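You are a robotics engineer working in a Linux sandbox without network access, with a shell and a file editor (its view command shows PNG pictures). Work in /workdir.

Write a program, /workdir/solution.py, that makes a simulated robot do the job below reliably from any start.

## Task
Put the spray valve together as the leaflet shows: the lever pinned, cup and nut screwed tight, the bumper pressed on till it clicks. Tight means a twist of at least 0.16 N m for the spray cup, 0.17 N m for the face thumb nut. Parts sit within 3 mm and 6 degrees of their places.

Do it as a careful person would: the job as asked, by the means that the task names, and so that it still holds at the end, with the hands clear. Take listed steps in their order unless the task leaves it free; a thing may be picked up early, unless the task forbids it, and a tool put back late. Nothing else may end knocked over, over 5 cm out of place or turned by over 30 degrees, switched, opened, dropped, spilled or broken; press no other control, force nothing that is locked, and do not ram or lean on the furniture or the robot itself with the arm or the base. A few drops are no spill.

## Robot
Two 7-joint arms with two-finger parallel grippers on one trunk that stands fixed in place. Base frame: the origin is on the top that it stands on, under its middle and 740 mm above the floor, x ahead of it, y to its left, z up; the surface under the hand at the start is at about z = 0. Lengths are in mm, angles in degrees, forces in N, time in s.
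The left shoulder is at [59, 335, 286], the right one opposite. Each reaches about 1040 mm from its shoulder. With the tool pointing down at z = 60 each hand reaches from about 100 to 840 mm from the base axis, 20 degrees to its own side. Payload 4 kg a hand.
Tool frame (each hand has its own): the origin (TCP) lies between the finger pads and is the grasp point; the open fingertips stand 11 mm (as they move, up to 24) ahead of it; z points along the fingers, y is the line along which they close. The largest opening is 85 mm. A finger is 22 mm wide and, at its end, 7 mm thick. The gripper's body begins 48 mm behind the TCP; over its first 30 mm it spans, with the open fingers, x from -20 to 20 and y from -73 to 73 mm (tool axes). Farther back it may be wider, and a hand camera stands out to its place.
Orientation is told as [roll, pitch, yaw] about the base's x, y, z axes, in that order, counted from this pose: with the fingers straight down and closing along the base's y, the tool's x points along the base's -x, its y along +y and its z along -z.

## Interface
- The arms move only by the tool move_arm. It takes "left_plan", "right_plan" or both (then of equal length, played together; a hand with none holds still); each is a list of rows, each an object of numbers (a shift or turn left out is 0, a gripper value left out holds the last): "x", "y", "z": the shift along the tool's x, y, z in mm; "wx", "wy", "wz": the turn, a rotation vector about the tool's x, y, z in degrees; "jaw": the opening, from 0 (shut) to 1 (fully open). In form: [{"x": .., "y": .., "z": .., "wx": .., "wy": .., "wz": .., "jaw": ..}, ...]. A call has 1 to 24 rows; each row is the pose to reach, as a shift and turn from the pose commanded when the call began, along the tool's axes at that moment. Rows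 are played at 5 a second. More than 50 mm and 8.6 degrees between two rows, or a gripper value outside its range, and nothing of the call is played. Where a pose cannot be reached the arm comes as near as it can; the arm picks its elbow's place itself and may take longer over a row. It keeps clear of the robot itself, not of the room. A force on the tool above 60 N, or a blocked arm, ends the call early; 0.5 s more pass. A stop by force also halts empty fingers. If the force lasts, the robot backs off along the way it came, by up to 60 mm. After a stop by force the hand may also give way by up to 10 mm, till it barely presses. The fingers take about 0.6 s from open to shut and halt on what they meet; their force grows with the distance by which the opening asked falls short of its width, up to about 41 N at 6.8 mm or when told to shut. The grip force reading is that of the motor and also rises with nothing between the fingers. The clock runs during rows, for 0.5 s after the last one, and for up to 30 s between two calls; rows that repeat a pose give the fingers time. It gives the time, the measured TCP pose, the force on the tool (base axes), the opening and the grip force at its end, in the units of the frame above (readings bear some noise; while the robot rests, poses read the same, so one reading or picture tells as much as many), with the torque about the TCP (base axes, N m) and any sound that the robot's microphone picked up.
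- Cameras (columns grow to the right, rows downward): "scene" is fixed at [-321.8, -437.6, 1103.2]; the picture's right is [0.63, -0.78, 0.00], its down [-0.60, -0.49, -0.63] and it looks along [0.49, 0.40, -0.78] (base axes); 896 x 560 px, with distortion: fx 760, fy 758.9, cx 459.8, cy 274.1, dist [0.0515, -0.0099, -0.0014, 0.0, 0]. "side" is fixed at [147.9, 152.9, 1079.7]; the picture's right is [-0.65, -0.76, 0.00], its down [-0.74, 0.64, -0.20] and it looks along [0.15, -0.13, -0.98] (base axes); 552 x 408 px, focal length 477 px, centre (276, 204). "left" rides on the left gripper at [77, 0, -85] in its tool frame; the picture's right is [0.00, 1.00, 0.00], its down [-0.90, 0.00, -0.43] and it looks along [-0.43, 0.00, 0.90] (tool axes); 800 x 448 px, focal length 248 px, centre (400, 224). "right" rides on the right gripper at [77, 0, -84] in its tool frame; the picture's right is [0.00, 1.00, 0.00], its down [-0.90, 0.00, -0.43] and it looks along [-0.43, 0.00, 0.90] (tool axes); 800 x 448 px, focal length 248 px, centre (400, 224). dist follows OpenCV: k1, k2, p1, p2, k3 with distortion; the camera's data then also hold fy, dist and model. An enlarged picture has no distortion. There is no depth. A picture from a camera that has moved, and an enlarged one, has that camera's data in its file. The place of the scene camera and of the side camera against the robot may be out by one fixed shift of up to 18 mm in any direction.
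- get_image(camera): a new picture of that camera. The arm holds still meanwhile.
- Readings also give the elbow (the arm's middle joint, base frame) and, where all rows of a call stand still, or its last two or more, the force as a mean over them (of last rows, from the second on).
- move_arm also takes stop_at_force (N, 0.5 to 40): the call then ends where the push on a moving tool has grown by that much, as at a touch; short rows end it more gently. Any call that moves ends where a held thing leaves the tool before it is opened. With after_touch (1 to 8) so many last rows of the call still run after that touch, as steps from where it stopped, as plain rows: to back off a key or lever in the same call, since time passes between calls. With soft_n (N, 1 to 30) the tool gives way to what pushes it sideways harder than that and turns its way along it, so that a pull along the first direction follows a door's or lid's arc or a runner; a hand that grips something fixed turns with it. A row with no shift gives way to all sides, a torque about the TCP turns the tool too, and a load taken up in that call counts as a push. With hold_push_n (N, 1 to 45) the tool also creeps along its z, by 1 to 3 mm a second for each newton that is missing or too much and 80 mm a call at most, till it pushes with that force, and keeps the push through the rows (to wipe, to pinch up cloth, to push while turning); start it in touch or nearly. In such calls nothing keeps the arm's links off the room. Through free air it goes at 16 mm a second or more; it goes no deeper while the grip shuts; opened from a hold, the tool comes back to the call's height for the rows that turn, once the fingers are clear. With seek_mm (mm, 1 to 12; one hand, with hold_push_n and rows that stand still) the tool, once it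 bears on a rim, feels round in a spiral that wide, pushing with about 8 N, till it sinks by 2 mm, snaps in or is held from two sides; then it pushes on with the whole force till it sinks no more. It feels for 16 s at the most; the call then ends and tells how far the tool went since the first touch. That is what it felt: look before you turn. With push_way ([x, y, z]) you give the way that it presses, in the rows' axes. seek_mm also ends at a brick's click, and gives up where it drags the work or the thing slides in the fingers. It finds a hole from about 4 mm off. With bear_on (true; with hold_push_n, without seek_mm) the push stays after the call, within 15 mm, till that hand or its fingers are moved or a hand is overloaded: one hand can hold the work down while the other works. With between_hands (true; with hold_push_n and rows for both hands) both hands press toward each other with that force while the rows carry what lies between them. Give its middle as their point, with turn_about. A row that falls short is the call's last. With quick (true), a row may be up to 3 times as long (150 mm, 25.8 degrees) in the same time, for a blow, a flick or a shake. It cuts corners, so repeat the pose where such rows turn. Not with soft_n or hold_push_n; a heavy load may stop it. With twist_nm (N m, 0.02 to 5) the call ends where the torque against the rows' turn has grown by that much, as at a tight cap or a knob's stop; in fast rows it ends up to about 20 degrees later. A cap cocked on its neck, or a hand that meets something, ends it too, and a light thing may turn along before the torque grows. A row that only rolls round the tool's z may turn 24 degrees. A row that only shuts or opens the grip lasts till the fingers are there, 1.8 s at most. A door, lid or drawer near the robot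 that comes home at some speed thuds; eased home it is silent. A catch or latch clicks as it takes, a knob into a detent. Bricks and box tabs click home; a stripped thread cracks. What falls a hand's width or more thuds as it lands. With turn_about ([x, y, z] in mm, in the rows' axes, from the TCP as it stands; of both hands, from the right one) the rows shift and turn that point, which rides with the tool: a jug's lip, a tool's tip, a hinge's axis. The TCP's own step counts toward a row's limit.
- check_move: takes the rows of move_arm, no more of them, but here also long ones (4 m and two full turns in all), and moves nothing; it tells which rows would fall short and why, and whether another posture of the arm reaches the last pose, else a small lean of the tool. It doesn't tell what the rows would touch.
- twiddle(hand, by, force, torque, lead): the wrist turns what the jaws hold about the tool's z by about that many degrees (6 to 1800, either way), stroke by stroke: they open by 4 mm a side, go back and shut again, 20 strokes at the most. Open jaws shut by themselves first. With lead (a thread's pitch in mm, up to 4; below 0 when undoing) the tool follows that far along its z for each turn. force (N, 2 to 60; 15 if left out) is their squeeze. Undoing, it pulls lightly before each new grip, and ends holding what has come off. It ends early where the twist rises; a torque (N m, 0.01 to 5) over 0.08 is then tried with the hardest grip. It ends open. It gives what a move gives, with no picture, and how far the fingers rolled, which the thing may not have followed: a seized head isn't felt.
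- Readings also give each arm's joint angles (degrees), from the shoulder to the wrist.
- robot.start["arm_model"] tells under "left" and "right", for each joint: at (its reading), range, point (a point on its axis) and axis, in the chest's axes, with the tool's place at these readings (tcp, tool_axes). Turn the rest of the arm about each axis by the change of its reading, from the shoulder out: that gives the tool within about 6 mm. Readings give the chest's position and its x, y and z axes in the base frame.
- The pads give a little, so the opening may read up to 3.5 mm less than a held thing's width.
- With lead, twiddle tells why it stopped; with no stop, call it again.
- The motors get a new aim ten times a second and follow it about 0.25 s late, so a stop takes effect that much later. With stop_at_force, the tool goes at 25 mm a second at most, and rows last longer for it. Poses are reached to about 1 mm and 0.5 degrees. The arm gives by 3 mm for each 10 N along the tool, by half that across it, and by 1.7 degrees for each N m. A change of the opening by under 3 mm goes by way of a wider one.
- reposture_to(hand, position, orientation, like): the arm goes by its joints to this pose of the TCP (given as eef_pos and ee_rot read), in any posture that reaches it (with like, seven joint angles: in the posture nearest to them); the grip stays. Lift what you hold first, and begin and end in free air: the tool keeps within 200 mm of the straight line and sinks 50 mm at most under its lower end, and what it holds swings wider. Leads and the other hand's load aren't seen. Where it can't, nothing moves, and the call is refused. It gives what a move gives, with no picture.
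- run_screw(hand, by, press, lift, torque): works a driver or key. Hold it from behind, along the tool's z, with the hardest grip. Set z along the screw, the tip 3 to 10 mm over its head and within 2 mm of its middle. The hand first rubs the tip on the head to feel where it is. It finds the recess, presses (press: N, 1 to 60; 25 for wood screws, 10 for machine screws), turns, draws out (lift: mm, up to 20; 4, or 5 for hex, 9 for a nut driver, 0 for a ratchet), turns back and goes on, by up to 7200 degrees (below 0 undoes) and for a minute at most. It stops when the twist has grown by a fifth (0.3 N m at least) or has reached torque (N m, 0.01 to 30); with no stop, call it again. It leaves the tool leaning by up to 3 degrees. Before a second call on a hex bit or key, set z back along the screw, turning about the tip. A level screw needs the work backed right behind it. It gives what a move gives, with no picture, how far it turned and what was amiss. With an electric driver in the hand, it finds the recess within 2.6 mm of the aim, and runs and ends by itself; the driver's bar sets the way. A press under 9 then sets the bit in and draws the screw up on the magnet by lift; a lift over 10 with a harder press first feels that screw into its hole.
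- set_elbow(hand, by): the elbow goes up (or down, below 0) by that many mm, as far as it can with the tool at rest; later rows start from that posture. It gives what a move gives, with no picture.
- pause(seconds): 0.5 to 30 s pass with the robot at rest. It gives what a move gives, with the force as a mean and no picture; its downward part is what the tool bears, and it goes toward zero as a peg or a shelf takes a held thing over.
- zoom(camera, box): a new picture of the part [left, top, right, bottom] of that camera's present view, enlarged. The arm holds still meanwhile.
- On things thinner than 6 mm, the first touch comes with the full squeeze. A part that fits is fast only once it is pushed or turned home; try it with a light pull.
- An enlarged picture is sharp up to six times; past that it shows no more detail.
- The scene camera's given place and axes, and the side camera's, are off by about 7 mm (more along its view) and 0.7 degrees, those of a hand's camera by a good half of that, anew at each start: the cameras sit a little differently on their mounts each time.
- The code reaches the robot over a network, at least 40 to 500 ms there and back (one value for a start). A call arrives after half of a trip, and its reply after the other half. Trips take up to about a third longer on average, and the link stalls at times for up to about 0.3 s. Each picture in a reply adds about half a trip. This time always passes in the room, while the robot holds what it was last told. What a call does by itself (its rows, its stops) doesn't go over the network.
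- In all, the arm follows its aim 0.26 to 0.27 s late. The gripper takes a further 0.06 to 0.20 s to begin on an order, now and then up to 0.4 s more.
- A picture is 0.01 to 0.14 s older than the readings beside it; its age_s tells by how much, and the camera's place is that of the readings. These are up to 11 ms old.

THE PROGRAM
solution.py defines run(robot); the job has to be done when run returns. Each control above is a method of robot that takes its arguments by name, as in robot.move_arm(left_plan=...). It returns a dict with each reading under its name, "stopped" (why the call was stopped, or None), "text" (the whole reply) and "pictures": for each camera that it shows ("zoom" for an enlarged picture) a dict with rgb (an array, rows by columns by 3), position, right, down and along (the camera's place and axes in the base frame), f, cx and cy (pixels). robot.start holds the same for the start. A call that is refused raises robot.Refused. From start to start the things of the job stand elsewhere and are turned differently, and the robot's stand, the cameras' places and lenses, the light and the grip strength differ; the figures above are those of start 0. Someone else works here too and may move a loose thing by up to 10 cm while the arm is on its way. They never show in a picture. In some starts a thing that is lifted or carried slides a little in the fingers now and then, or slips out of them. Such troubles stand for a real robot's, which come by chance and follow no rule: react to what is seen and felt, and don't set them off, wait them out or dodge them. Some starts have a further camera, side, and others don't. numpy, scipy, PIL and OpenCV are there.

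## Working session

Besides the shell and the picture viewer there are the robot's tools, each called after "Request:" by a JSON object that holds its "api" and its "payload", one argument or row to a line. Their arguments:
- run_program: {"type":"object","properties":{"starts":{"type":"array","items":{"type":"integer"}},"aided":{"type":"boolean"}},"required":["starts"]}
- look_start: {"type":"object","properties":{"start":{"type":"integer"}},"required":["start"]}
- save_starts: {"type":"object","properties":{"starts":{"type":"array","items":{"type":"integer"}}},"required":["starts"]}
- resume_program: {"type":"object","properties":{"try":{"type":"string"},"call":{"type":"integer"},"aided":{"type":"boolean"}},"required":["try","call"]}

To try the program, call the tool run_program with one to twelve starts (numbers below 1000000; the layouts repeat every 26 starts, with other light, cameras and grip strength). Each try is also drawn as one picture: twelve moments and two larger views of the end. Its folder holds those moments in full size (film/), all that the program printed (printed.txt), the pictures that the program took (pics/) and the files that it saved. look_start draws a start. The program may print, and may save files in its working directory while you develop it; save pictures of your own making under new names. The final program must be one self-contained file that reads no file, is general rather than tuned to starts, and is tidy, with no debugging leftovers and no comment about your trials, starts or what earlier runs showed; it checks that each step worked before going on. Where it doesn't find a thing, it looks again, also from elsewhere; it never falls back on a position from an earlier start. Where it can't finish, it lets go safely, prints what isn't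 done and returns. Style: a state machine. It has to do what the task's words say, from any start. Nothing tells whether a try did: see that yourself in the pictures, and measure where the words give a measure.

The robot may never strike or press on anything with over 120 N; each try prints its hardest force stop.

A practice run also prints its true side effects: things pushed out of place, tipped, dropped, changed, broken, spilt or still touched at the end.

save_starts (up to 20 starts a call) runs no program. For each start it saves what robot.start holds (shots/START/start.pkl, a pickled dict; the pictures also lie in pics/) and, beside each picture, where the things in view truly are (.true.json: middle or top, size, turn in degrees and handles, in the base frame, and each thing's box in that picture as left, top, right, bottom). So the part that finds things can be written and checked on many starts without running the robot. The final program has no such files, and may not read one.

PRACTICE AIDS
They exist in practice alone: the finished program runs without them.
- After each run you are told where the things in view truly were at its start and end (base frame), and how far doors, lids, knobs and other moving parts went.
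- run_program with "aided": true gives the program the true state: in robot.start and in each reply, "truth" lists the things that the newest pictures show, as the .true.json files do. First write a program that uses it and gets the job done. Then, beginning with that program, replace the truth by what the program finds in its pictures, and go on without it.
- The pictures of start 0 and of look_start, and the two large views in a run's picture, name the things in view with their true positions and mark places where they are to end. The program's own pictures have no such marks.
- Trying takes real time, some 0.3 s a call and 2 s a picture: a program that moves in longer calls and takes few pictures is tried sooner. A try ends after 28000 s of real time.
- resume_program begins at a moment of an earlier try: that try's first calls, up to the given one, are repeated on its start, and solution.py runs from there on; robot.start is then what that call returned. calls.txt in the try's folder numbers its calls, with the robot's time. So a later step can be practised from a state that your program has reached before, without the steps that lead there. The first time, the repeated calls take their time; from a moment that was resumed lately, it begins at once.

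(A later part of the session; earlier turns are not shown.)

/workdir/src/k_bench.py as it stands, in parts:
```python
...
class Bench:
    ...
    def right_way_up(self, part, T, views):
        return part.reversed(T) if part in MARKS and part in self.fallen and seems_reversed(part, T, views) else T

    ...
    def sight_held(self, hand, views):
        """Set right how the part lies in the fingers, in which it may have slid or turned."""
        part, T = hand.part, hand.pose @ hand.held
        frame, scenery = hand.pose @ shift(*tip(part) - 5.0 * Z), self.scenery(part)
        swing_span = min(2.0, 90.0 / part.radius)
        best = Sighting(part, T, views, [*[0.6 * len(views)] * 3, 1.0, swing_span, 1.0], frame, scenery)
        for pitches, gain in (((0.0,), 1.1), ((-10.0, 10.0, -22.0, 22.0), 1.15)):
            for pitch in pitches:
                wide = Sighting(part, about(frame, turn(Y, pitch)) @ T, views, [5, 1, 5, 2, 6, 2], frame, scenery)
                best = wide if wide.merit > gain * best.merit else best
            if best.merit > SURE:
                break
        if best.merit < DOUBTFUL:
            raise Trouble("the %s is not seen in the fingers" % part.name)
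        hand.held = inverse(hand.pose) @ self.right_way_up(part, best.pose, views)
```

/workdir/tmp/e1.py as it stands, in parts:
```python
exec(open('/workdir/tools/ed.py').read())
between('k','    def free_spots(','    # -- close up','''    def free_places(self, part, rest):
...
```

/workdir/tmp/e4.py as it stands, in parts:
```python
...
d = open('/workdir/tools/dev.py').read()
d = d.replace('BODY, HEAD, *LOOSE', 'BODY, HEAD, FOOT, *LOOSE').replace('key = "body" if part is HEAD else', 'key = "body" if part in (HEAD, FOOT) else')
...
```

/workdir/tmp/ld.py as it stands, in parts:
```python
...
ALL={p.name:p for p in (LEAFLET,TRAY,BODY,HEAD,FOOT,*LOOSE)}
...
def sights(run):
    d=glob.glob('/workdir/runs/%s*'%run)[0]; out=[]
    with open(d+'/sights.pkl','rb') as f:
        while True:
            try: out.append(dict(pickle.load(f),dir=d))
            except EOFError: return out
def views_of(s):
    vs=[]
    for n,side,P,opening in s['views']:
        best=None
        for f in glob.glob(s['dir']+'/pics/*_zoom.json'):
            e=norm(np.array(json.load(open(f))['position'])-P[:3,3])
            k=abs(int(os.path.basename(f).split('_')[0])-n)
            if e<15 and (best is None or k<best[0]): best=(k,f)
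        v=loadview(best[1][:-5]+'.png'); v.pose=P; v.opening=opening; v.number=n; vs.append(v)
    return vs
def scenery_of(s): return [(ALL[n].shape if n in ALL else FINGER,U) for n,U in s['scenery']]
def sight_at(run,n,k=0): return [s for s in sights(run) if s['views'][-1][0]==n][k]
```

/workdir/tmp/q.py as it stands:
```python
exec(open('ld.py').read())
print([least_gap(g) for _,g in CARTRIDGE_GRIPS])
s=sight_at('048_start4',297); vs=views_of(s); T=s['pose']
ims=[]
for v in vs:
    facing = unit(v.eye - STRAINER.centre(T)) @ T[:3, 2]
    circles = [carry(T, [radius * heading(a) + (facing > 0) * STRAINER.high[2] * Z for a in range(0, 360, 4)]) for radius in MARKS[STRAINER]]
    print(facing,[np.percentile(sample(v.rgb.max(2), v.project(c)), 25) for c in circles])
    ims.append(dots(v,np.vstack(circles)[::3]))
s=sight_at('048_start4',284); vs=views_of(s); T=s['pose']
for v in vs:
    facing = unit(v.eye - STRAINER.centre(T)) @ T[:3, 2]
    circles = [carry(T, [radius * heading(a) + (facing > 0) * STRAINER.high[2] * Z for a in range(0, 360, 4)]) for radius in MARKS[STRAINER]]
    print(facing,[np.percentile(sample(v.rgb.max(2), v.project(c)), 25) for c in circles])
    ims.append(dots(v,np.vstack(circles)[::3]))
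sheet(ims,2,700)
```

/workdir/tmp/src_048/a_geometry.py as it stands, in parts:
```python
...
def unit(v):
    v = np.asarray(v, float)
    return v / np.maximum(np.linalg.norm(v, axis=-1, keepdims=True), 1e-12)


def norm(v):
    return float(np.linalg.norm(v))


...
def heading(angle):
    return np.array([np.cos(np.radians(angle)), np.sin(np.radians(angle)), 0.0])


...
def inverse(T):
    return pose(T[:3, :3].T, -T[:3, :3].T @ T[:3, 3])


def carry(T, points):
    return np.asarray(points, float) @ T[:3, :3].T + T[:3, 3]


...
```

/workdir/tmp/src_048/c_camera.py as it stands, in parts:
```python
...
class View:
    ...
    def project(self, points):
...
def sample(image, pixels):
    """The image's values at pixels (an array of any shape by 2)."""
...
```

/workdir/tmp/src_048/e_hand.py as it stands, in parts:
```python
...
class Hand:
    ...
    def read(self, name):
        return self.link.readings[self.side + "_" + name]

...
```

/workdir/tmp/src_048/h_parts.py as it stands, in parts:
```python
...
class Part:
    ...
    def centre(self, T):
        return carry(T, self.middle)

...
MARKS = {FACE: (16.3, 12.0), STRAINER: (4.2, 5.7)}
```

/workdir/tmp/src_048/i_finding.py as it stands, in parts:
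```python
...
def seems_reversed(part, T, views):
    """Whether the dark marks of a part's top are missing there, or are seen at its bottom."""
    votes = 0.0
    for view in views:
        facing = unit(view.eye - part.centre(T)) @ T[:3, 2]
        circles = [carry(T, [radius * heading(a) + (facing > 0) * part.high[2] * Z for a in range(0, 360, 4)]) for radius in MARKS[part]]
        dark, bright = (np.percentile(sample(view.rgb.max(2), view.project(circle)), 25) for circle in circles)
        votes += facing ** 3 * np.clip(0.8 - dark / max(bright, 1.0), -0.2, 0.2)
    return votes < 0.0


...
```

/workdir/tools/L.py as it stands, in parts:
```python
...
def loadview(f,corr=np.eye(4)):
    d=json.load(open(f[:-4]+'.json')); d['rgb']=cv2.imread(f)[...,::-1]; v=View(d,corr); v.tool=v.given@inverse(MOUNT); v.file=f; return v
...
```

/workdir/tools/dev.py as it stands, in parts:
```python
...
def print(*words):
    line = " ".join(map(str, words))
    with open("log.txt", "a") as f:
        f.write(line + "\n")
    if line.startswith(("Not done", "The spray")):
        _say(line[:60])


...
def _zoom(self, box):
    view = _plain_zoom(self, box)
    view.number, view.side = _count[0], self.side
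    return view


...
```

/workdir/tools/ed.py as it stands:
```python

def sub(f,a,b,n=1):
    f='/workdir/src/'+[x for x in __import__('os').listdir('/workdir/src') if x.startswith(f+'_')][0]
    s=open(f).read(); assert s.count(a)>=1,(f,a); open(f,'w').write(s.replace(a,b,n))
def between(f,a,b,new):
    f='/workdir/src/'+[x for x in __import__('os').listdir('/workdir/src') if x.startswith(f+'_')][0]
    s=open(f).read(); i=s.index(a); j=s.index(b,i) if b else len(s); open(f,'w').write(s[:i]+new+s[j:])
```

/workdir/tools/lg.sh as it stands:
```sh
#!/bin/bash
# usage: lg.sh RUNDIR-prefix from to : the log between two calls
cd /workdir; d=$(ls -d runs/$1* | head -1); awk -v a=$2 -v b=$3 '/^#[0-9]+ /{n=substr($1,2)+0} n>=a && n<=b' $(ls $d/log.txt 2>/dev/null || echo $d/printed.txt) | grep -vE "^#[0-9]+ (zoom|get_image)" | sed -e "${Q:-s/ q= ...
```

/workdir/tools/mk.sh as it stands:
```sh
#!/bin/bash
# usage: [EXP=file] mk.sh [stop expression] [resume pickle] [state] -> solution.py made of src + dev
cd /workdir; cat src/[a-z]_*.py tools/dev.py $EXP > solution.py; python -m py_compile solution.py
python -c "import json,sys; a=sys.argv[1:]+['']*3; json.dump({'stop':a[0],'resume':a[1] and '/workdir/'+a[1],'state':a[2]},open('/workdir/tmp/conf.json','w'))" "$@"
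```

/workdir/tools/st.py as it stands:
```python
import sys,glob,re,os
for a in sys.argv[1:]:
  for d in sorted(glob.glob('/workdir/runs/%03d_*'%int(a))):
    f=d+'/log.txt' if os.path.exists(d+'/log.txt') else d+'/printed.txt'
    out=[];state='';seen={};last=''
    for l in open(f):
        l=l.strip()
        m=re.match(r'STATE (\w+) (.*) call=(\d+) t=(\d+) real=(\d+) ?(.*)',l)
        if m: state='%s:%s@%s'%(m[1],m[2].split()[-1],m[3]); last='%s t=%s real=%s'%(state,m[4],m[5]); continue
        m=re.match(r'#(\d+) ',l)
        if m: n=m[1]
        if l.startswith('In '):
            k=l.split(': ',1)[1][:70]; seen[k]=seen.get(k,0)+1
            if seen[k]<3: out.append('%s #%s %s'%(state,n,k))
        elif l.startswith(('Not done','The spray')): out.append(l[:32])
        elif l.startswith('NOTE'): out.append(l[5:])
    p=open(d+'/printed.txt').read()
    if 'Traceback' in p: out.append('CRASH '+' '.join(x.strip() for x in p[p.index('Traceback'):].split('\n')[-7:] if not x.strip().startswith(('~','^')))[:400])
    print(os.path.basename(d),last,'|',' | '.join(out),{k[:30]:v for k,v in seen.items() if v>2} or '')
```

View /workdir/tmp/m.png

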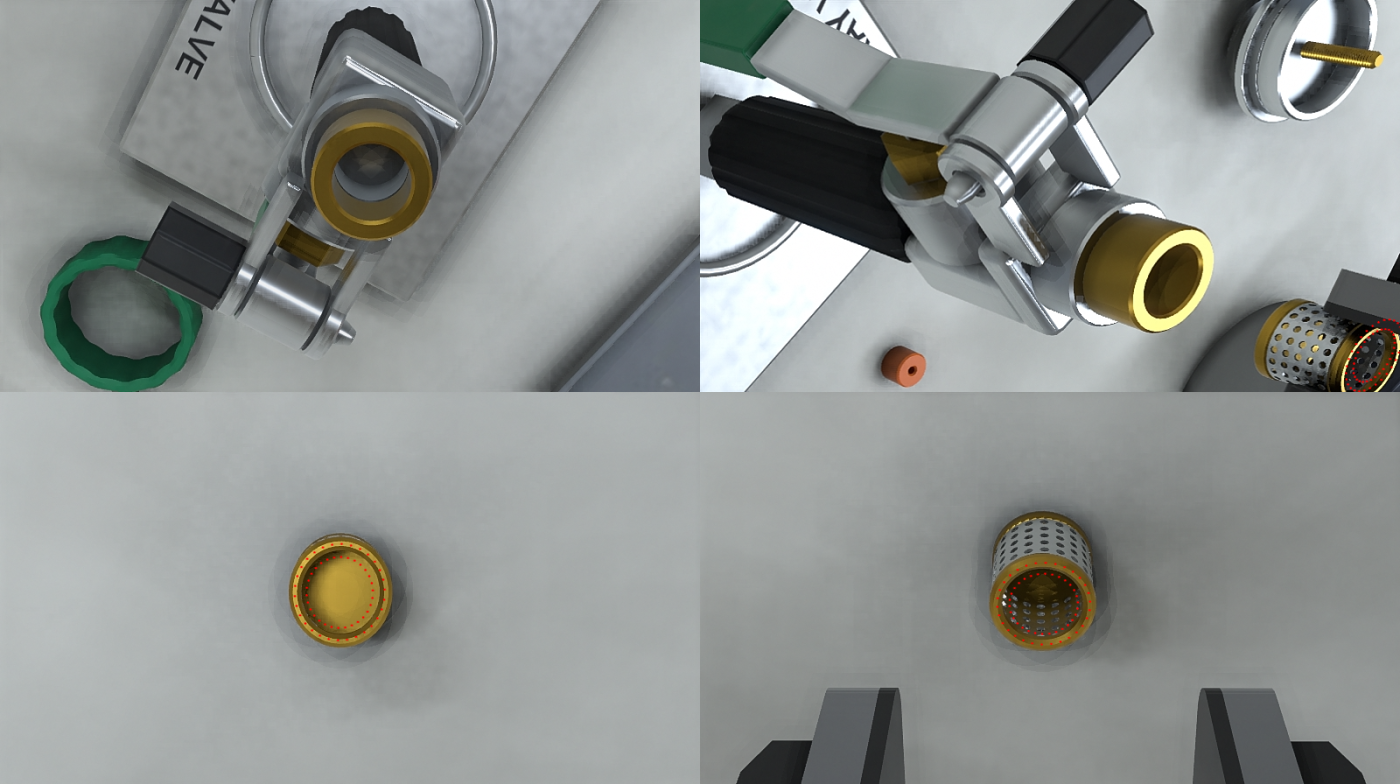

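```bash
cd /workdir; ls runs/048_start4/pics | grep zoom.png | sed -n 1,400p | tr '\n' ' ' | tail -c 900; sed -n 294,300p runs/048_start4/calls.txt | cut -c1-150
```

```text
ng 241_zoom.png 242_zoom.png 243_zoom.png 244_zoom.png 260_zoom.png 261_zoom.png 273_zoom.png 274_zoom.png 279_zoom.png 280_zoom.png 289_zoom.png 294_zoom.png 297_zoom.png 301_zoom.png 317_zoom.png 318_zoom.png 319_zoom.png 320_zoom.png 323_zoom.png 324_zoom.png 325_zoom.png 326_zoom.png 332_zoom.png 334_zoom.png 338_zoom.png 344_zoom.png 345_zoom.png 346_zoom.png 348_zoom.png 353_zoom.png 354_zoom.png 355_zoom.png 356_zoom.png 359_zoom.png 360_zoom.png 361_zoom.png 362_zoom.png 368_zoom.png 369_zoom.png 370_zoom.png 371_zoom.png 374_zoom.png 375_zoom.png 376_zoom.png 377_zoom.png 383_zoom.png 384_zoom.png 385_zoom.png 386_zoom.png 389_zoom.png 390_zoom.png 391_zoom.png 392_zoom.png 398_zoom.png 399_zoom.png 400_zoom.png 401_zoom.png 404_zoom.png 405_zoom.png 406_zoom.png 407_zoom.png 413_zoom.png 414_zoom.png 415_zoom.png 416_zoom.png 419_zoom.png 420_zoom.png 421_zoom.png 422_zoom.png 294 719.5 s zoom
295 719.6 s zoom
296 723.8 s zoom
297 724.0 s zoom
298 731.8 s reposture_to
299 738.5 s reposture_to
300 745.3 s reposture_to
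```

```bash
cd /workdir/tmp; python - <<'EOF'
s=open('ld.py').read()
a=s.index('def views_of'); b=s.index('def scenery_of')
s=s[:a]+'''def pic_of(d,n):
    calls=[int(l.split()[0]) for l in open(d+'/calls.txt') if l.split()[-1:]==['zoom']]
    pics=sorted(glob.glob(d+'/pics/*_zoom.png'),key=lambda f:int(os.path.basename(f).split('_')[0]))
    return pics[calls.index(n)-len(calls)]
def views_of(s):
    vs=[]
    for n,side,P,opening in s['views']:
        v=loadview(pic_of(s['dir'],n)); assert norm(v.eye-P[:3,3])<15; v.pose=P; v.opening=opening; v.number=n; vs.append(v)
    return vs
'''+s[b:]
open('ld.py','w').write(s)
EOF
python q.py; grep -c REFUSED ../runs/048_start4/log.txt;  grep REFUSED ../runs/048_start4/log.txt | cut -c1-250 | head -5
```

```text
[np.float64(3.0), np.float64(5.0), np.float64(4.0), np.float64(12.5), np.float64(11.5)]
0.8145491878238568 [np.float64(46.0), np.float64(44.25)]
0.5090011966399182 [np.float64(46.0), np.float64(48.0)]
0.9978212080180542 [np.float64(76.5), np.float64(168.0)]
0.8877736453007936 [np.float64(37.25), np.float64(111.25)]
10
#136 reposture_to REFUSED [360,490,546] [0,0,180] [-28,9,0,52,0,119,28] it found no way there; nothing moved
#137 reposture_to REFUSED [360,490,546] [0,0,180] [-28,9,0,52,0,119,28] it found no way there; nothing moved
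#138 reposture_to REFUSED [360,490,546] [0,0,180] [-28,9,0,52,0,119,28] it found no way there; nothing moved
#138 reposture_to REFUSED [369,494,546] [-0,0,180] [-28,10,0,50,0,120,28] it found no way there; nothing moved
#139 reposture_to REFUSED [369,494,546] [-0,0,180] [-28,10,0,50,0,120,28] it found no way there; nothing moved
```

View /workdir/tmp/m.png

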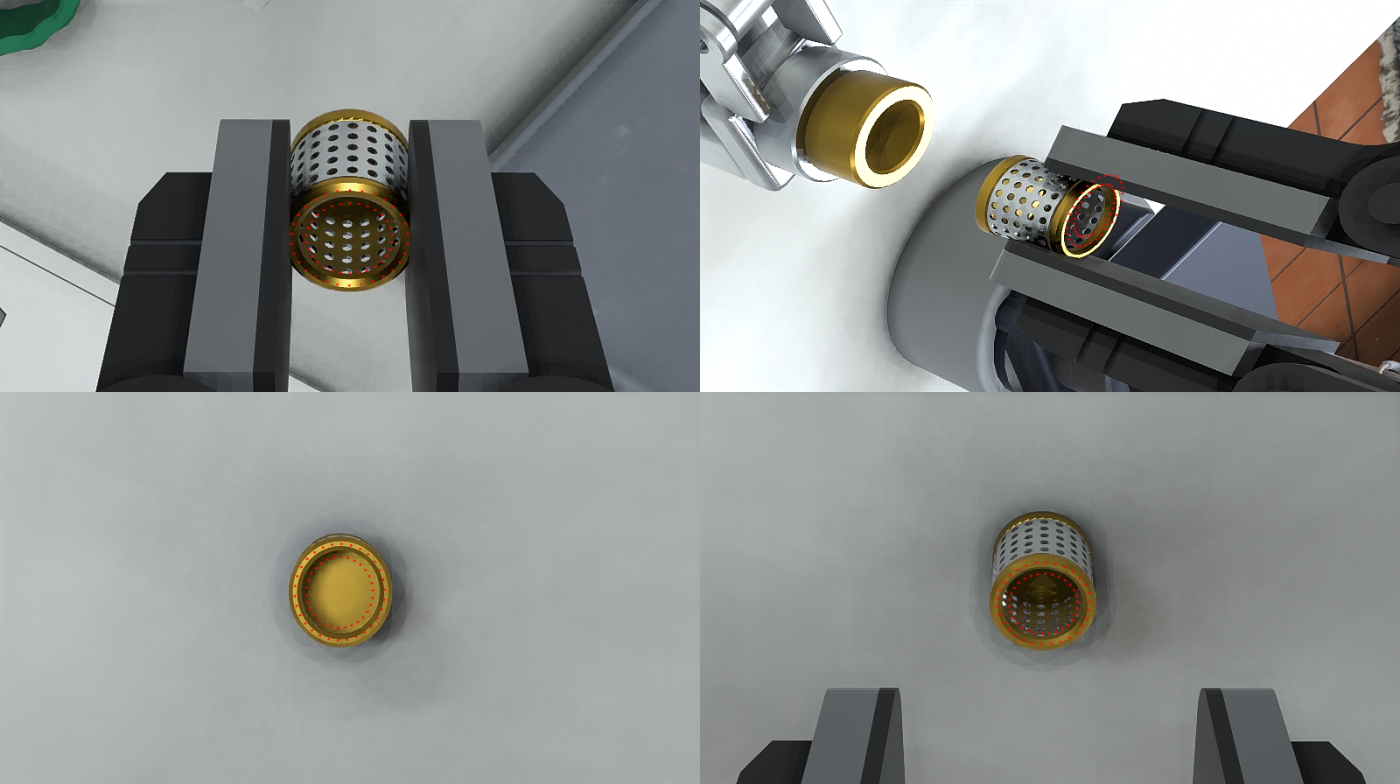

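```bash
cd /workdir/tmp; cat > q.py <<'EOF'
exec(open('ld.py').read())
for run in ('045_start0','045_start3','045_start6','045_start9','048_start4','048_start5'):
    seen=set(); out=[]
    for s in sights(run):
        part=ALL[s['part']]
        if part in MARKS and s['merit']>0.25 and s['views'][-1][0] not in seen and s['spans'][0]!=1.5:
            seen.add(s['views'][-1][0]); T=s['pose']
            try: vs=views_of(s)
            except Exception as e: continue
            r=[]
            for v in vs:
                facing = unit(v.eye - part.centre(T)) @ T[:3, 2]
                circles = [carry(T, [radius * heading(a) + (facing > 0) * part.high[2] * Z for a in range(0, 360, 4)]) for radius in MARKS[part]]
                a,b=[sample(v.rgb.max(2), v.project(c)) for c in circles]
                r.append('%.1f:%.2f/%.2f'%(facing,np.percentile(a,25)/np.percentile(b,25),np.percentile(a,25)/np.percentile([a,b],75)))
            out.append('%s%d(z%d) %s'%(part.name[-4:],s['views'][-1][0],T[2,3],' '.join(r)))
    print(run,' | '.join(out))
EOF
python q.py
```

```text
045_start0 iner240(z0) 1.0:0.41/0.40 0.9:0.39/0.37 | iner255(z224) 0.8:1.06/0.62 0.5:0.81/0.50 | iner269(z154) 1.0:0.89/0.54 0.9:0.76/0.42 | face370(z0) 1.0:0.23/0.23 0.9:0.23/0.22 | face383(z257) 0.8:0.27/0.24 0.5:0.55/0.49 | face396(z192) 1.0:0.28/0.28 0.9:0.24/0.23
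045_start3 iner268(z0) 1.0:0.46/0.43 0.9:0.62/0.57 | iner280(z223) 0.8:1.82/0.54 0.5:0.98/0.53 | iner291(z154) 1.0:0.97/0.48 0.9:1.12/0.40 | face406(z3) 1.0:0.40/0.39 0.9:0.22/0.21 | face417(z257) 0.8:0.26/0.22 0.5:0.32/0.28 | face430(z192) 1.0:0.52/0.51 0.9:0.23/0.22
045_start6 iner212(z0) 1.0:0.43/0.41 0.9:0.52/0.42 | iner225(z224) 0.8:0.70/0.43 0.5:1.18/0.56 | iner238(z156) 1.0:0.94/0.59 0.9:0.94/0.24 | face405(z-1) 1.0:0.22/0.22 0.9:0.22/0.21 | face416(z257) 0.8:0.27/0.23 0.5:0.62/0.54 | face429(z192) 1.0:0.22/0.22 0.9:0.25/0.23
045_start9 iner261(z0) 1.0:0.54/0.52 0.9:0.49/0.45 | iner274(z224) 0.8:0.79/0.52 0.5:1.08/0.60
048_start4 iner249(z4) 0.8:0.78/0.68 0.8:0.61/0.55 | iner284(z0) 1.0:0.46/0.42 0.9:0.33/0.31 | iner297(z225) 0.8:1.04/0.62 0.5:0.96/0.47
048_start5 
```

```bash
cd /workdir; cat > tmp/e2.py <<'EOF'
exec(open('/workdir/tools/ed.py').read())
sub('i','''        dark, bright = (np.percentile(sample(view.rgb.max(2), view.project(circle)), 25) for circle in circles)
        votes += facing ** 3 * np.clip(0.8 - dark / max(bright, 1.0), -0.2, 0.2)''','''        shades = [sample(view.rgb.max(2), view.project(circle)) for circle in circles]
        votes += facing ** 3 * np.clip(0.75 - np.percentile(shades[0], 25) / max(np.percentile(shades, 75), 1.0), -0.2, 0.2)''')
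sub('k','''        hand.held = inverse(hand.pose) @ self.right_way_up(part, best.pose, views)''','''        taken_upright = hand.held[2, 2] < -0.95
        hand.held = inverse(hand.pose) @ (best.pose if taken_upright else self.right_way_up(part, best.pose, views))''')
EOF
python tmp/e2.py; tools/mk.sh; python tools/lint.py
```

```text
undefined set()
unused defs []
unused names [] unused attrs {'spread', 'shares'} unused imports set()
unknown attrs set()
unused local edges {'eye'}
unused local edges {'eye'}
long lines [2153]
```

Request:
{"api": "run_program", "payload": {
  "starts": [1,2,7,12],
  "aided": true
}}

```text
start 1: the program ran to its end; ended at 2135 s after 695 calls; force stops 0; side effects: none; picture: runs/049_start1/film.png
truly, at the start (base frame, mm): spray valve body middle [236.0, -71.0, 90.0], turned 107.0 degrees; hold-open ring middle [341.0, 254.0, 15.0], turned -92.0 degrees; valve cartridge middle [217.0, 141.0, 19.0], turned -2.0 degrees; squeeze lever middle [308.0, -329.0, 20.0], turned -90.0 degrees; pivot pin middle [227.0, 248.0, 18.0], turned -92.0 degrees; mesh strainer middle [295.0, 397.0, 7.0], turned -78.0 degrees; flow restrictor middle [215.0, 309.0, 9.0], turned 96.0 degrees; face gasket middle [330.0, -440.0, 15.0], turned -90.0 degrees; spray face middle [196.0, -229.0, 6.0], turned 64.0 degrees; spray cup middle [460.0, -189.0, 23.0], turned 109.0 degrees; face thumb nut middle [476.0, -498.0, 12.0], turned 169.0 degrees; rubber bumper middle [420.0, -52.0, 11.0], turned 62.0 degrees; spray valve leaflet middle [625.0, -90.0, 133.0], turned -90.0 degrees; grey parts tray middle [309.0, 195.0, 9.0], turned -92.0 degrees; grey parts tray middle [340.0, -385.0, 7.0], turned -90.0 degrees
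truly, at the end (base frame, mm): spray valve body middle [280.0, -81.0, 90.0], turned 1.0 degrees; hold-open ring middle [281.0, -80.0, 22.0], turned -56.0 degrees; valve cartridge middle [302.0, -81.0, 130.0], turned 102.0 degrees; squeeze lever middle [326.0, -80.0, 104.0], turned 0.0 degrees; pivot pin middle [318.0, -87.0, 158.0], turned 0.0 degrees; mesh strainer middle [280.0, -80.0, 163.0], turned -57.0 degrees; face gasket middle [380.0, 15.0, 3.0], turned 135.0 degrees; spray face middle [196.0, -229.0, 6.0], turned 64.0 degrees; spray cup middle [280.0, -81.0, 191.0], turned -175.0 degrees; face thumb nut middle [476.0, -498.0, 12.0], turned 169.0 degrees; rubber bumper middle [420.0, -52.0, 11.0], turned 62.0 degrees; red tape gun middle [248.0, 610.0, 29.0], turned 0.0 degrees; grey parts tray middle [340.0, -385.0, 7.0], turned -90.0 degrees
truly, parts that move: brown carton right wall turns from 90 (shut) to 0 (open) degrees: 2 at the start, 2 to 2 on the way, 2 at the end; brown carton right top flap turns from 90 (shut) to 0 (open) degrees: -0 at the start, -0 to -0 on the way, -0 at the end
Not done: hold-open ring, face gasket, spray face, face thum

start 2: the program ran to its end; ended at 2000 s after 709 calls; force stops 0; side effects: none; picture: runs/049_start2/film.png
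truly, at the start (base frame, mm): spray valve body middle [215.0, 94.0, 90.0], turned -95.0 degrees; hold-open ring middle [320.0, 415.0, 15.0], turned -90.0 degrees; valve cartridge middle [199.0, 298.0, 19.0], turned 0.0 degrees; squeeze lever middle [258.0, -179.0, 20.0], turned -90.0 degrees; pivot pin middle [206.0, 405.0, 18.0], turned -90.0 degrees; mesh strainer middle [-5.0, 287.0, 7.0], turned 33.0 degrees; flow restrictor middle [363.0, 256.0, 9.0], turned -132.0 degrees; face gasket middle [280.0, -290.0, 15.0], turned -90.0 degrees; spray face middle [379.0, 20.0, 6.0], turned -76.0 degrees; spray cup middle [230.0, -68.0, 23.0], turned -164.0 degrees; face thumb nut middle [373.0, -346.0, 12.0], turned 147.0 degrees; rubber bumper middle [363.0, 159.0, 11.0], turned -113.0 degrees; spray valve leaflet middle [573.0, 47.0, 133.0], turned -90.0 degrees; grey parts tray middle [290.0, 355.0, 9.0], turned -90.0 degrees; grey parts tray middle [290.0, -235.0, 7.0], turned -90.0 degrees
truly, at the end (base frame, mm): spray valve body middle [217.0, 138.0, 90.0], turned 0.0 degrees; hold-open ring middle [217.0, 139.0, 22.0], turned 124.0 degrees; valve cartridge middle [239.0, 138.0, 130.0], turned -90.0 degrees; squeeze lever middle [263.0, 138.0, 104.0], turned 0.0 degrees; pivot pin middle [255.0, 131.0, 158.0], turned 0.0 degrees; mesh strainer middle [-5.0, 287.0, 7.0], turned 33.0 degrees; flow restrictor middle [217.0, 138.0, 161.0], turned 130.0 degrees; face gasket middle [217.0, 138.0, 190.0], turned -82.0 degrees; spray face middle [217.0, 138.0, 198.0], turned -120.0 degrees; spray cup middle [217.0, 138.0, 191.0], turned 132.0 degrees; face thumb nut middle [217.0, 138.0, 212.0], turned -98.0 degrees; rubber bumper middle [217.0, 138.0, 195.0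], turned -173.0 degrees; grey parts tray middle [290.0, 355.0, 9.0], turned -90.0 degrees
truly, parts that move: brown carton right wall turns from 90 (shut) to 0 (open) degrees: 2 at the start, 2 to 2 on the way, 2 at the end; brown carton right top flap turns from 90 (shut) to 0 (open) degrees: -0 at the start, -0 to -0 on the way, -0 at the end; brown carton back wall turns from 90 (shut) to 0 (open) degrees: 178 at the start, 178 to 178 on the way, 178 at the end; brown carton back top flap turns from 90 (shut) to 0 (open) degrees: 0 at the start, 0 to 0 on the way, 0 at the end
The spray valve is put together.

start 7: the program ran to its end; ended at 805 s after 278 calls; force stops 0; side effects: none; picture: runs/049_start7/film.png
truly, at the start (base frame, mm): spray valve body middle [163.0, -68.0, 90.0], turned -123.0 degrees; hold-open ring middle [349.0, 277.0, 15.0], turned -85.0 degrees; valve cartridge middle [238.0, 150.0, 19.0], turned 5.0 degrees; squeeze lever middle [308.0, -279.0, 20.0], turned -90.0 degrees; pivot pin middle [236.0, 258.0, 18.0], turned -85.0 degrees; mesh strainer middle [257.0, 202.0, 11.0], turned 147.0 degrees; flow restrictor middle [379.0, 216.0, 9.0], turned 71.0 degrees; face gasket middle [330.0, -390.0, 15.0], turned -90.0 degrees; spray face middle [426.0, -172.0, 6.0], turned 100.0 degrees; spray cup middle [483.0, -407.0, 27.0], turned -53.0 degrees; face thumb nut middle [251.0, -448.0, 12.0], turned -176.0 degrees; rubber bumper middle [436.0, -54.0, 11.0], turned 16.0 degrees; grey parts tray middle [340.0, -335.0, 7.0], turned -90.0 degrees; spray valve leaflet middle [625.0, -40.0, 133.0], turned -90.0 degrees
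truly, at the end (base frame, mm): spray valve body middle [302.0, 1.0, 90.0], turned 0.0 degrees; hold-open ring middle [303.0, 7.0, 22.0], turned -65.0 degrees; valve cartridge middle [238.0, 150.0, 19.0], turned 5.0 degrees; squeeze lever middle [308.0, -279.0, 20.0], turned -90.0 degrees; pivot pin middle [236.0, 258.0, 18.0], turned -85.0 degrees; mesh strainer middle [257.0, 202.0, 11.0], turned 147.0 degrees; flow restrictor middle [379.0, 216.0, 9.0], turned 71.0 degrees; face gasket middle [330.0, -390.0, 15.0], turned -90.0 degrees; spray face middle [426.0, -172.0, 6.0], turned 100.0 degrees; spray cup middle [483.0, -407.0, 27.0], turned -53.0 degrees; face thumb nut middle [251.0, -448.0, 12.0], turned -176.0 degrees; rubber bumper middle [436.0, -54.0, 11.0], turned 16.0 degrees; red tape gun middle [248.0, 660.0, 29.0], turned 0.0 degrees; grey parts tray middle [340.0, -335.0, 7.0], turned -90.0 degrees
Not done: hold-open ring, valve cartridge, pivot pin, squeez

start 12: the program ran to its end; ended at 1568 s after 555 calls; force stops 0; side effects: none; picture: runs/049_start12/film.png
truly, at the start (base frame, mm): spray valve body middle [468.0, 110.0, 90.0], turned -107.0 degrees; hold-open ring middle [412.0, 562.0, 15.0], turned -98.0 degrees; valve cartridge middle [277.0, 462.0, 19.0], turned -8.0 degrees; squeeze lever middle [357.0, -79.0, 20.0], turned -90.0 degrees; pivot pin middle [298.0, 567.0, 18.0], turned -98.0 degrees; mesh strainer middle [299.0, 154.0, 7.0], turned -110.0 degrees; flow restrictor middle [258.0, 226.0, 5.0], turned -10.0 degrees; face gasket middle [380.0, -190.0, 15.0], turned -90.0 degrees; spray face middle [300.0, 67.0, 6.0], turned 162.0 degrees; spray cup middle [241.0, -243.0, 27.0], turned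 16.0 degrees; face thumb nut middle [514.0, -132.0, 12.0], turned 178.0 degrees; rubber bumper middle [358.0, 284.0, 11.0], turned -155.0 degrees; spray valve leaflet middle [675.0, 160.0, 133.0], turned -90.0 degrees; grey parts tray middle [390.0, -135.0, 7.0], turned -90.0 degrees
truly, at the end (base frame, mm): spray valve body middle [400.0, 160.0, 90.0], turned -6.0 degrees; hold-open ring middle [400.0, 161.0, 22.0], turned -128.0 degrees; valve cartridge middle [422.0, 157.0, 130.0], turned 170.0 degrees; squeeze lever middle [446.0, 155.0, 104.0], turned -6.0 degrees; pivot pin middle [437.0, 149.0, 158.0], turned -6.0 degrees; mesh strainer middle [400.0, 160.0, 163.0], turned -138.0 degrees; flow restrictor middle [400.0, 160.0, 175.0], turned -5.0 degrees; face gasket middle [400.0, 159.0, 190.0], turned -65.0 degrees; spray face middle [400.0, 159.0, 198.0], turned -153.0 degrees; spray cup middle [400.0, 160.0, 191.0], turned 131.0 degrees; face thumb nut middle [400.0, 160.0, 212.0], turned -26.0 degrees; rubber bumper middle [400.0, 160.0, 195.0], turned -170.0 degrees; grey parts tray middle [375.0, 507.0, 9.0], turned -98.0 degrees
truly, parts that move: brown carton right wall turns from 90 (shut) to 0 (open) degrees: 2 at the start, 2 to 2 on the way, 2 at the end; brown carton back top flap turns from 90 (shut) to 0 (open) degrees: 0 at the start, 0 to 0 on the way, 0 at the end
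The spray valve is put together.
```

```bash
cd /workdir; python tools/st.py 49
```

```text
049_start1 finish:gasket@685 t=2100 real=3852 | ring [ 1.09 -2.07 -0.  ] [ 1.58 -2.12 -0.  ] | centre_ring:ring@83 #107 the ring lay 2.5 mm off | ring [-0.43 -2.26 -0.  ] [-0.12 -3.49 -0.  ] | centre_ring:ring@107 #132 the ring lay 2.9 mm off | ring [-0.82 -1.59 -0.  ] [-0.47 -2.81 -0.  ] | centre_ring:ring@132 #157 the ring lay 2.3 mm off | ring [ 0.34 -1.61 -0.  ] [ 0.66 -2.81 -0.  ] | centre_ring:ring@157 #176 the ring lay 2.3 mm off | ring [ 0.01 -2.86 -0.  ] [ 0.35 -4.1  -0.  ] | centre_ring:ring@176 #199 the ring lay 3.5 mm off | ring [-0.52  0.05 -0.  ] [-0.17 -1.21 -0.  ] | stra 0.5 -1.2 | rest 0.5 -0.6 | cup 0.0 -0.8 | drop_in:gasket@446 #475 the face gasket does not go into its place | drop_in:gasket@489 #505 the face gasket does not go into its place | Not done: hold-open ring, face g {'the face gasket does not go in': 8}
049_start12 finish:None@553 t=1563 real=2791 | ring [ 1.35  0.16 -0.  ] [ 1.96 -1.3  -0.  ] | stra 0.9 -1.5 | rest 0.3 -0.8 | cup 0.0 0.1 | gask 0.9 0.2 | face 0.6 -0.5 | nut 0.2 -0.3 | bump 0.1 -0.8 | ring [ 1.93  0.07 -0.  ] [ 1.8   0.31 -0.  ] | centre_ring:ring@498 #520 the ring lay 1.9 mm off | ring [-0.26 -1.79 -0.  ] [ 0.32 -1.89 -0.  ] | centre_ring:ring@520 #547 the ring lay 1.8 mm off | ring [-0.37 -0.65 -0.  ] [ 0.19 -0.72 -0.  ] | The spray valve is put together. 
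049_start2 finish:None@704 t=1994 real=3384 | stand_body:body@66 #83 the valve body is not seen where it should be | ring [ 0.17  0.16 -0.  ] [ 0.15  0.07 -0.  ] | drop_in:strainer@408 #415 the left arm was stopped on its way | stra 0.6 1.5 | rest 0.8 2.3 | cup 0.0 -0.6 | gask 0.9 -0.1 | face 0.0 0.7 | nut 0.0 -1.4 | bump 0.4 -0.6 | ring [ 0.59  0.15 -0.  ] [ 0.12  0.05 -0.  ] | The spray valve is put together. 
049_start7 finish:ring@277 t=798 real=1215 | ring [ 1.84 -1.03 -0.  ] [ 2.38 -2.26 -0.  ] | centre_ring:ring@93 #115 the ring lay 2.7 mm off | ring [-2.37 -6.03 -0.  ] [-1.67 -5.95 -0.  ] | centre_ring:ring@115 #138 the ring lay 6.3 mm off | ring [-1.75  5.66 -0.  ] [-1.24  4.49 -0.  ] | centre_ring:ring@138 #162 the ring lay 5.3 mm off | ring [-1.5  -4.41 -0.  ] [-0.82 -4.34 -0.  ] | centre_ring:ring@162 #185 the ring lay 4.5 mm off | ring [-1.05  5.48 -0.  ] [-0.43  4.32 -0.  ] | centre_ring:ring@185 #207 the ring lay 5.0 mm off | ring [-1.18 -2.04 -0.  ] [-0.5  -1.97 -0.  ] | centre_ring:ring@207 #231 the ring lay 2.2 mm off | ring [-0.81  4.15 -0.  ] [-0.17  2.97 -0.  ] | centre_ring:ring@231 #242 no grip suits the hold-open ring as it lies | ring [-0.58  4.1  -0.  ] [-0.2   2.94 -0.  ] | centre_ring:ring@255 #277 the ring lay 3.5 mm off | Not done: hold-open ring, valve  
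```

```bash
cd /workdir; W=150 tools/lg.sh 049_start7 80 165 | grep -v "rp r\|SEE body"
```

```text
  SEE ring [79, 80] sp=[1,1,1,1,2,1] sup=0.50 merit=0.50 moved=[0.8,-0.4,1.8]/[1.3,-1.0,-0.3] err=[1.1,0.2,0.7] tilt=3
  SEE ring [79, 80] sp=[5,1,5,2,6,2] sup=0.50 merit=0.50 moved=[0.8,-0.4,1.7]/[1.4,-1.1,-0.1] err=[1.1,0.2,0.7] tilt=3
#81 rp l  p=[359.2,489.8,375.5] r=[0,0,180] F=[-0.2,-0.8,0.2] w=55.0 t=248
#82 mv r1  p=[315.9,-37.7,229.8] r=[-2,46,-16] F=[0.3,-0.1,-0.6] w=6.0 t=249
#83 mv r1  p=[315.2,-38.3,229.7] r=[-2,46,-16] F=[0.5,-0.2,-1.2] w=6.0 t=250
#84 mv r24 sf5.0 p=[275.0,-41.3,88.4] r=[13,52,-40] F=[0.1,-0.3,-0.2] w=6.0 t=258
#85 mv r8 sf5.0 p=[276.5,-32.7,42.6] r=[4,56,-51] F=[0.3,-0.1,-0.7] w=6.0 t=261
#86 mv r1  p=[277.0,-30.8,42.6] r=[4,56,-51] F=[-0.2,-0.1,-0.7] w=6.0 t=262
#87 mv r1  p=[275.5,-30.5,42.5] r=[4,56,-51] F=[-0.5,-0.4,-0.6] w=6.0 t=264
#88 mv r1  p=[276.8,-30.9,43.6] r=[4,56,-51] F=[0,-0.5,-1.0] w=6.0 t=265
#89 mv r7 sf2.5 p=[276.4,-30.7,41.8] r=[4,56,-51] F=[0,0.4,0.5] w=6.0 t=266 STOP: row 3 force
#90 mv r1  p=[275.4,-30.7,42.7] r=[4,56,-51] F=[-0.4,-0.2,0.5] w=6.0 t=267
#91 mv r2  p=[275.6,-30.6,42.7] r=[3,56,-52] F=[-0.2,0,0] w=11.9 t=269
#92 mv r2 sf8.0 p=[286.9,-47.6,56.4] r=[3,56,-52] F=[0.1,-0.4,0.2] w=11.9 t=271
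#93 mv r5 sf8.0 p=[291.7,-126.3,99.2] r=[3,56,-52] F=[-0.2,0.7,0] w=11.9 t=275
STATE centre_ring hold-open ring call=93 t=275 real=485 ring[-2,2,22]/0
  SEE ring [96] sp=[20,20,0,0,0,0] sup=0.55 merit=0.55 moved=[-0.7,1.8,0]/[0,0,0] err=[1.2,0.5,-0.5] tilt=0
  SEE ring [98] sp=[20,20,0,0,0,0] sup=0.82 merit=0.82 moved=[-1.5,1.5,0]/[0,0,0] err=[0.4,0.2,-0.5] tilt=0
NOTE ring [ 1.84 -1.03 -0.  ] [ 2.38 -2.26 -0.  ]
  PLAN hold-open ring left cost=165 cam=-150 open=14 tcp=[295.1,45.7,40.4]
#100 rp l  p=[350.1,78.1,101.3] r=[0,65,30] F=[0.1,0.1,-0.1] w=55.0 t=303
#101 mv l1  p=[350.3,78.2,101.4] r=[0,65,30] F=[-0.4,-0.4,-0.1] w=14.3 t=305
#103 rp l  p=[294.6,46.1,66.1] r=[0,65,30] F=[-1.0,0.5,-0.1] w=14.3 t=307
  SEE ring [102, 104] sp=[6,6,4,0,0,0] sup=0.68 merit=0.68 moved=[0.7,-0.3,-0.1]/[0,0,0] err=[0.5,0,-0.6] tilt=0
  SEE ring [102, 104] sp=[2,2,0,0,0,0] sup=0.65 merit=0.65 moved=[-0.1,-0.2,0]/[0,0,0] err=[0.4,-0.2,-1.0] tilt=0
  PLAN hold-open ring left cost=162 cam=-110 open=14 tcp=[342.8,6.0,39.9]
#105 rp l  p=[376.3,100.4,111.4] r=[0,65,70] F=[0,0.6,-0.7] w=14.3 t=315
#106 rp l  p=[342.9,6.5,64.9] r=[0,65,70] F=[-0.9,0.1,-0.5] w=14.3 t=318
#107 mv l4 sf4.0 p=[342.6,6.2,46.2] r=[0,65,70] F=[-0.6,1.5,0.1] w=14.3 t=319
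#108 mv l7 sf3.0 p=[342.3,6.2,39.1] r=[0,65,70] F=[0.1,0.5,0.4] w=14.3 t=322 STOP: row 7 force
  SEE ring [109] sp=[2,2,0,0,0,0] sup=0.45 merit=0.45 moved=[-0.3,-0.1,0]/[0,0,0] err=[0,-0.2,-1.0] tilt=0
#110 mv l1  p=[342.3,6.2,39.2] r=[0,65,70] F=[-0.4,0,0.7] w=5.0 t=324
#111 mv l1 sf4.0 p=[344.4,3.7,40.1] r=[0,65,70] F=[0.6,-0.1,0.1] w=5.0 t=325
#112 mv l1  p=[344.0,4.9,39.9] r=[0,65,70] F=[-0.3,0,-0.7] w=5.0 t=326
#113 mv l2  p=[343.9,4.9,40.3] r=[0,65,70] F=[0.2,-0.4,-0.2] w=11.8 t=328
#114 mv l2 sf8.0 p=[351.8,26.2,51.0] r=[0,65,70] F=[0.2,0,-0.2] w=11.8 t=330
#115 mv l3 sf8.0 p=[365.4,65.9,71.3] r=[0,65,70] F=[-0.6,0.4,-0.3] w=11.8 t=333
In centre_ring: the ring lay 2.7 mm off
STATE centre_ring hold-open ring call=115 t=333 real=579 ring[2,7,22]/0
#116 rp l  p=[381.1,109.0,92.2] r=[0,65,70] F=[0.1,-0.3,0.4] w=11.8 t=336
#117 rp l  p=[364.8,66.1,319.9] r=[0,0,-16] F=[0.6,-0.5,-0.1] w=11.8 t=339
#118 rp l  p=[301.9,1.1,273.9] r=[0,0,-20] F=[-0.2,-0.8,-1.0] w=11.8 t=341
  SEE ring [119] sp=[20,20,0,0,0,0] sup=0.56 merit=0.56 moved=[2.7,6.3,0]/[0,0,0] err=[0.7,0,-0.5] tilt=0
#120 rp l  p=[301.5,1.3,274.4] r=[0,0,130] F=[-0.5,0,0] w=11.8 t=350
  SEE ring [121] sp=[20,20,0,0,0,0] sup=0.66 merit=0.66 moved=[2.0,6.4,0]/[0,0,0] err=[-0.1,0.1,-0.5] tilt=0
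NOTE ring [-2.37 -6.03 -0.  ] [-1.67 -5.95 -0.  ]
  PLAN hold-open ring right cost=164 cam=110 open=14 tcp=[346.4,4.9,40.4]
#122 rp l  p=[359.5,490.3,375.5] r=[0,0,-180] F=[-0.5,-0.2,0] w=11.8 t=359
#124 mv r1  p=[368.4,-56.5,101.1] r=[0,65,-69] F=[0.5,-0.4,-0.1] w=14.3 t=367
  SEE ring [125, 127] sp=[6,6,4,0,0,0] sup=0.70 merit=0.70 moved=[0.9,0.7,-0.2]/[0,0,0] err=[0.9,0.3,-0.7] tilt=0
  SEE ring [125, 127] sp=[2,2,0,0,0,0] sup=0.68 merit=0.68 moved=[-0.1,0.1,0]/[0,0,0] err=[0.8,0.5,-1.0] tilt=0
  PLAN hold-open ring right cost=141 cam=110 open=14 tcp=[347.2,5.7,39.9]
#128 mv r4 sf4.0 p=[347.3,4.9,49.1] r=[0,65,-69] F=[0.3,-0.8,-0.1] w=14.3 t=376
#129 mv r1  p=[345.3,5.3,48.1] r=[0,65,-69] F=[-0.2,0,-0.4] w=14.3 t=378
#130 mv r1  p=[346.6,5.9,49.0] r=[0,65,-69] F=[0.2,0.1,0.3] w=14.3 t=379
#131 mv r8 sf3.0 p=[346.5,7.1,39.1] r=[0,65,-70] F=[0.3,0.4,0.8] w=14.3 t=381 STOP: row 8 force
  SEE ring [132] sp=[2,2,0,0,0,0] sup=0.48 merit=0.48 moved=[-0.2,-0.1,0]/[0,0,0] err=[0.6,0.3,-1.0] tilt=0
#133 mv r1  p=[346.3,5.8,39.4] r=[0,65,-69] F=[0.4,-0.7,1.5] w=4.9 t=384
#134 mv r3 sf4.0 p=[342.9,-1.0,40.6] r=[0,65,-69] F=[1.2,-0.3,0.2] w=4.9 t=385
#135 mv r1  p=[343.5,0.5,40.4] r=[0,65,-69] F=[0,0.5,0.6] w=4.9 t=387
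#136 mv r2  p=[343.4,0.4,40.4] r=[0,65,-69] F=[0.4,0.6,-0.4] w=12.1 t=388
#137 mv r2 sf8.0 p=[352.1,-22.1,51.4] r=[0,65,-69] F=[-1.1,-0.3,-0.7] w=12.1 t=390
#138 mv r3 sf8.0 p=[364.5,-59.2,68.8] r=[0,65,-69] F=[-0.2,-0.3,-0.4] w=12.1 t=393
In centre_ring: the ring lay 6.3 mm off
STATE centre_ring hold-open ring call=138 t=393 real=661 ring[2,-5,22]/0
  SEE ring [141] sp=[20,20,0,0,0,0] sup=0.52 merit=0.52 moved=[2.8,-4.8,0]/[0,0,0] err=[0.7,0.9,-0.5] tilt=0
  SEE ring [143] sp=[20,20,0,0,0,0] sup=0.75 merit=0.75 moved=[2.2,-5.5,0]/[0,0,0] err=[0.1,0.1,-0.5] tilt=0
NOTE ring [-1.75  5.66 -0.  ] [-1.24  4.49 -0.  ]
  PLAN hold-open ring left cost=165 cam=-110 open=14 tcp=[345.9,-0.2,40.4]
#145 rp l  p=[367.9,60.8,101.3] r=[0,65,70] F=[-0.4,0.9,0.9] w=11.8 t=426
#146 mv l1  p=[367.8,60.7,101.2] r=[0,65,70] F=[-0.5,0.4,0.6] w=13.9 t=428
#148 rp l  p=[345.3,-0.5,66.2] r=[0,65,70] F=[-0.3,0.2,-0.4] w=13.9 t=430
  SEE ring [147, 149] sp=[6,6,4,0,0,0] sup=0.62 merit=0.62 moved=[0.5,-0.3,-0.2]/[0,0,0] err=[-0.1,0.3,-0.7] tilt=0
  SEE ring [147, 149] sp=[2,2,0,0,0,0] sup=0.61 merit=0.61 moved=[-0.1,-0.1,0]/[0,0,0] err=[-0.2,0.1,-1.0] tilt=0
  PLAN hold-open ring left cost=145 cam=-110 open=14 tcp=[346.2,-0.7,39.9]
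#150 mv l4 sf4.0 p=[345.2,-0.5,48.0] r=[0,65,70] F=[-0.3,0.2,-0.1] w=13.9 t=437
#151 mv l1  p=[346.0,-1.7,48.4] r=[0,65,70] F=[0.2,0.1,-0.6] w=13.9 t=438
#152 mv l1  p=[346.0,-0.4,47.1] r=[0,65,70] F=[0.2,0.1,0] w=13.9 t=439
#153 mv l1  p=[345.7,-1.6,48.3] r=[0,65,70] F=[-0.2,-0.6,0] w=13.9 t=440
#154 mv l8 sf3.0 p=[346.3,-0.7,39.1] r=[0,65,70] F=[-0.6,0.6,0.3] w=13.9 t=443 STOP: row 8 force
  SEE ring [155] sp=[2,2,0,0,0,0] sup=0.44 merit=0.44 moved=[-0.1,-0.1,0]/[0,0,0] err=[-0.3,0,-1.0] tilt=0
#156 mv l1  p=[345.9,-1.5,39.6] r=[0,65,70] F=[0.8,-0.2,0.7] w=5.6 t=445
#157 mv l3 sf4.0 p=[343.5,4.1,41.2] r=[0,65,70] F=[-1.3,0.1,-0.4] w=5.6 t=447
#158 mv l1  p=[343.9,3.9,41.0] r=[0,65,70] F=[-0.3,0.3,0] w=5.6 t=448
#159 mv l1  p=[344.1,5.1,40.9] r=[0,65,70] F=[-0.1,-0.1,-0.7] w=5.6 t=449
#160 mv l2  p=[344.2,5.0,40.9] r=[0,65,70] F=[0.3,0.5,0.6] w=12.1 t=451
#161 mv l2 sf8.0 p=[353.0,27.5,50.6] r=[0,65,70] F=[0.4,-0.7,-0.6] w=12.1 t=453
#162 mv l3 sf8.0 p=[367.1,65.6,69.8] r=[0,65,70] F=[0.2,0.3,0.1] w=12.1 t=456
In centre_ring: the ring lay 5.3 mm off
STATE centre_ring hold-open ring call=162 t=456 real=747 ring[1,5,22]/0
#163 rp l  p=[382.6,108.9,90.9] r=[0,65,70] F=[-0.5,-0.1,0.3] w=12.1 t=458
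#164 rp l  p=[366.9,65.5,320.2] r=[0,0,-16] F=[1.0,0.5,-0.6] w=12.1 t=462
#165 rp l  p=[301.1,1.1,273.3] r=[0,0,-20] F=[-0.3,0.8,-1.0] w=12.1 t=464
```

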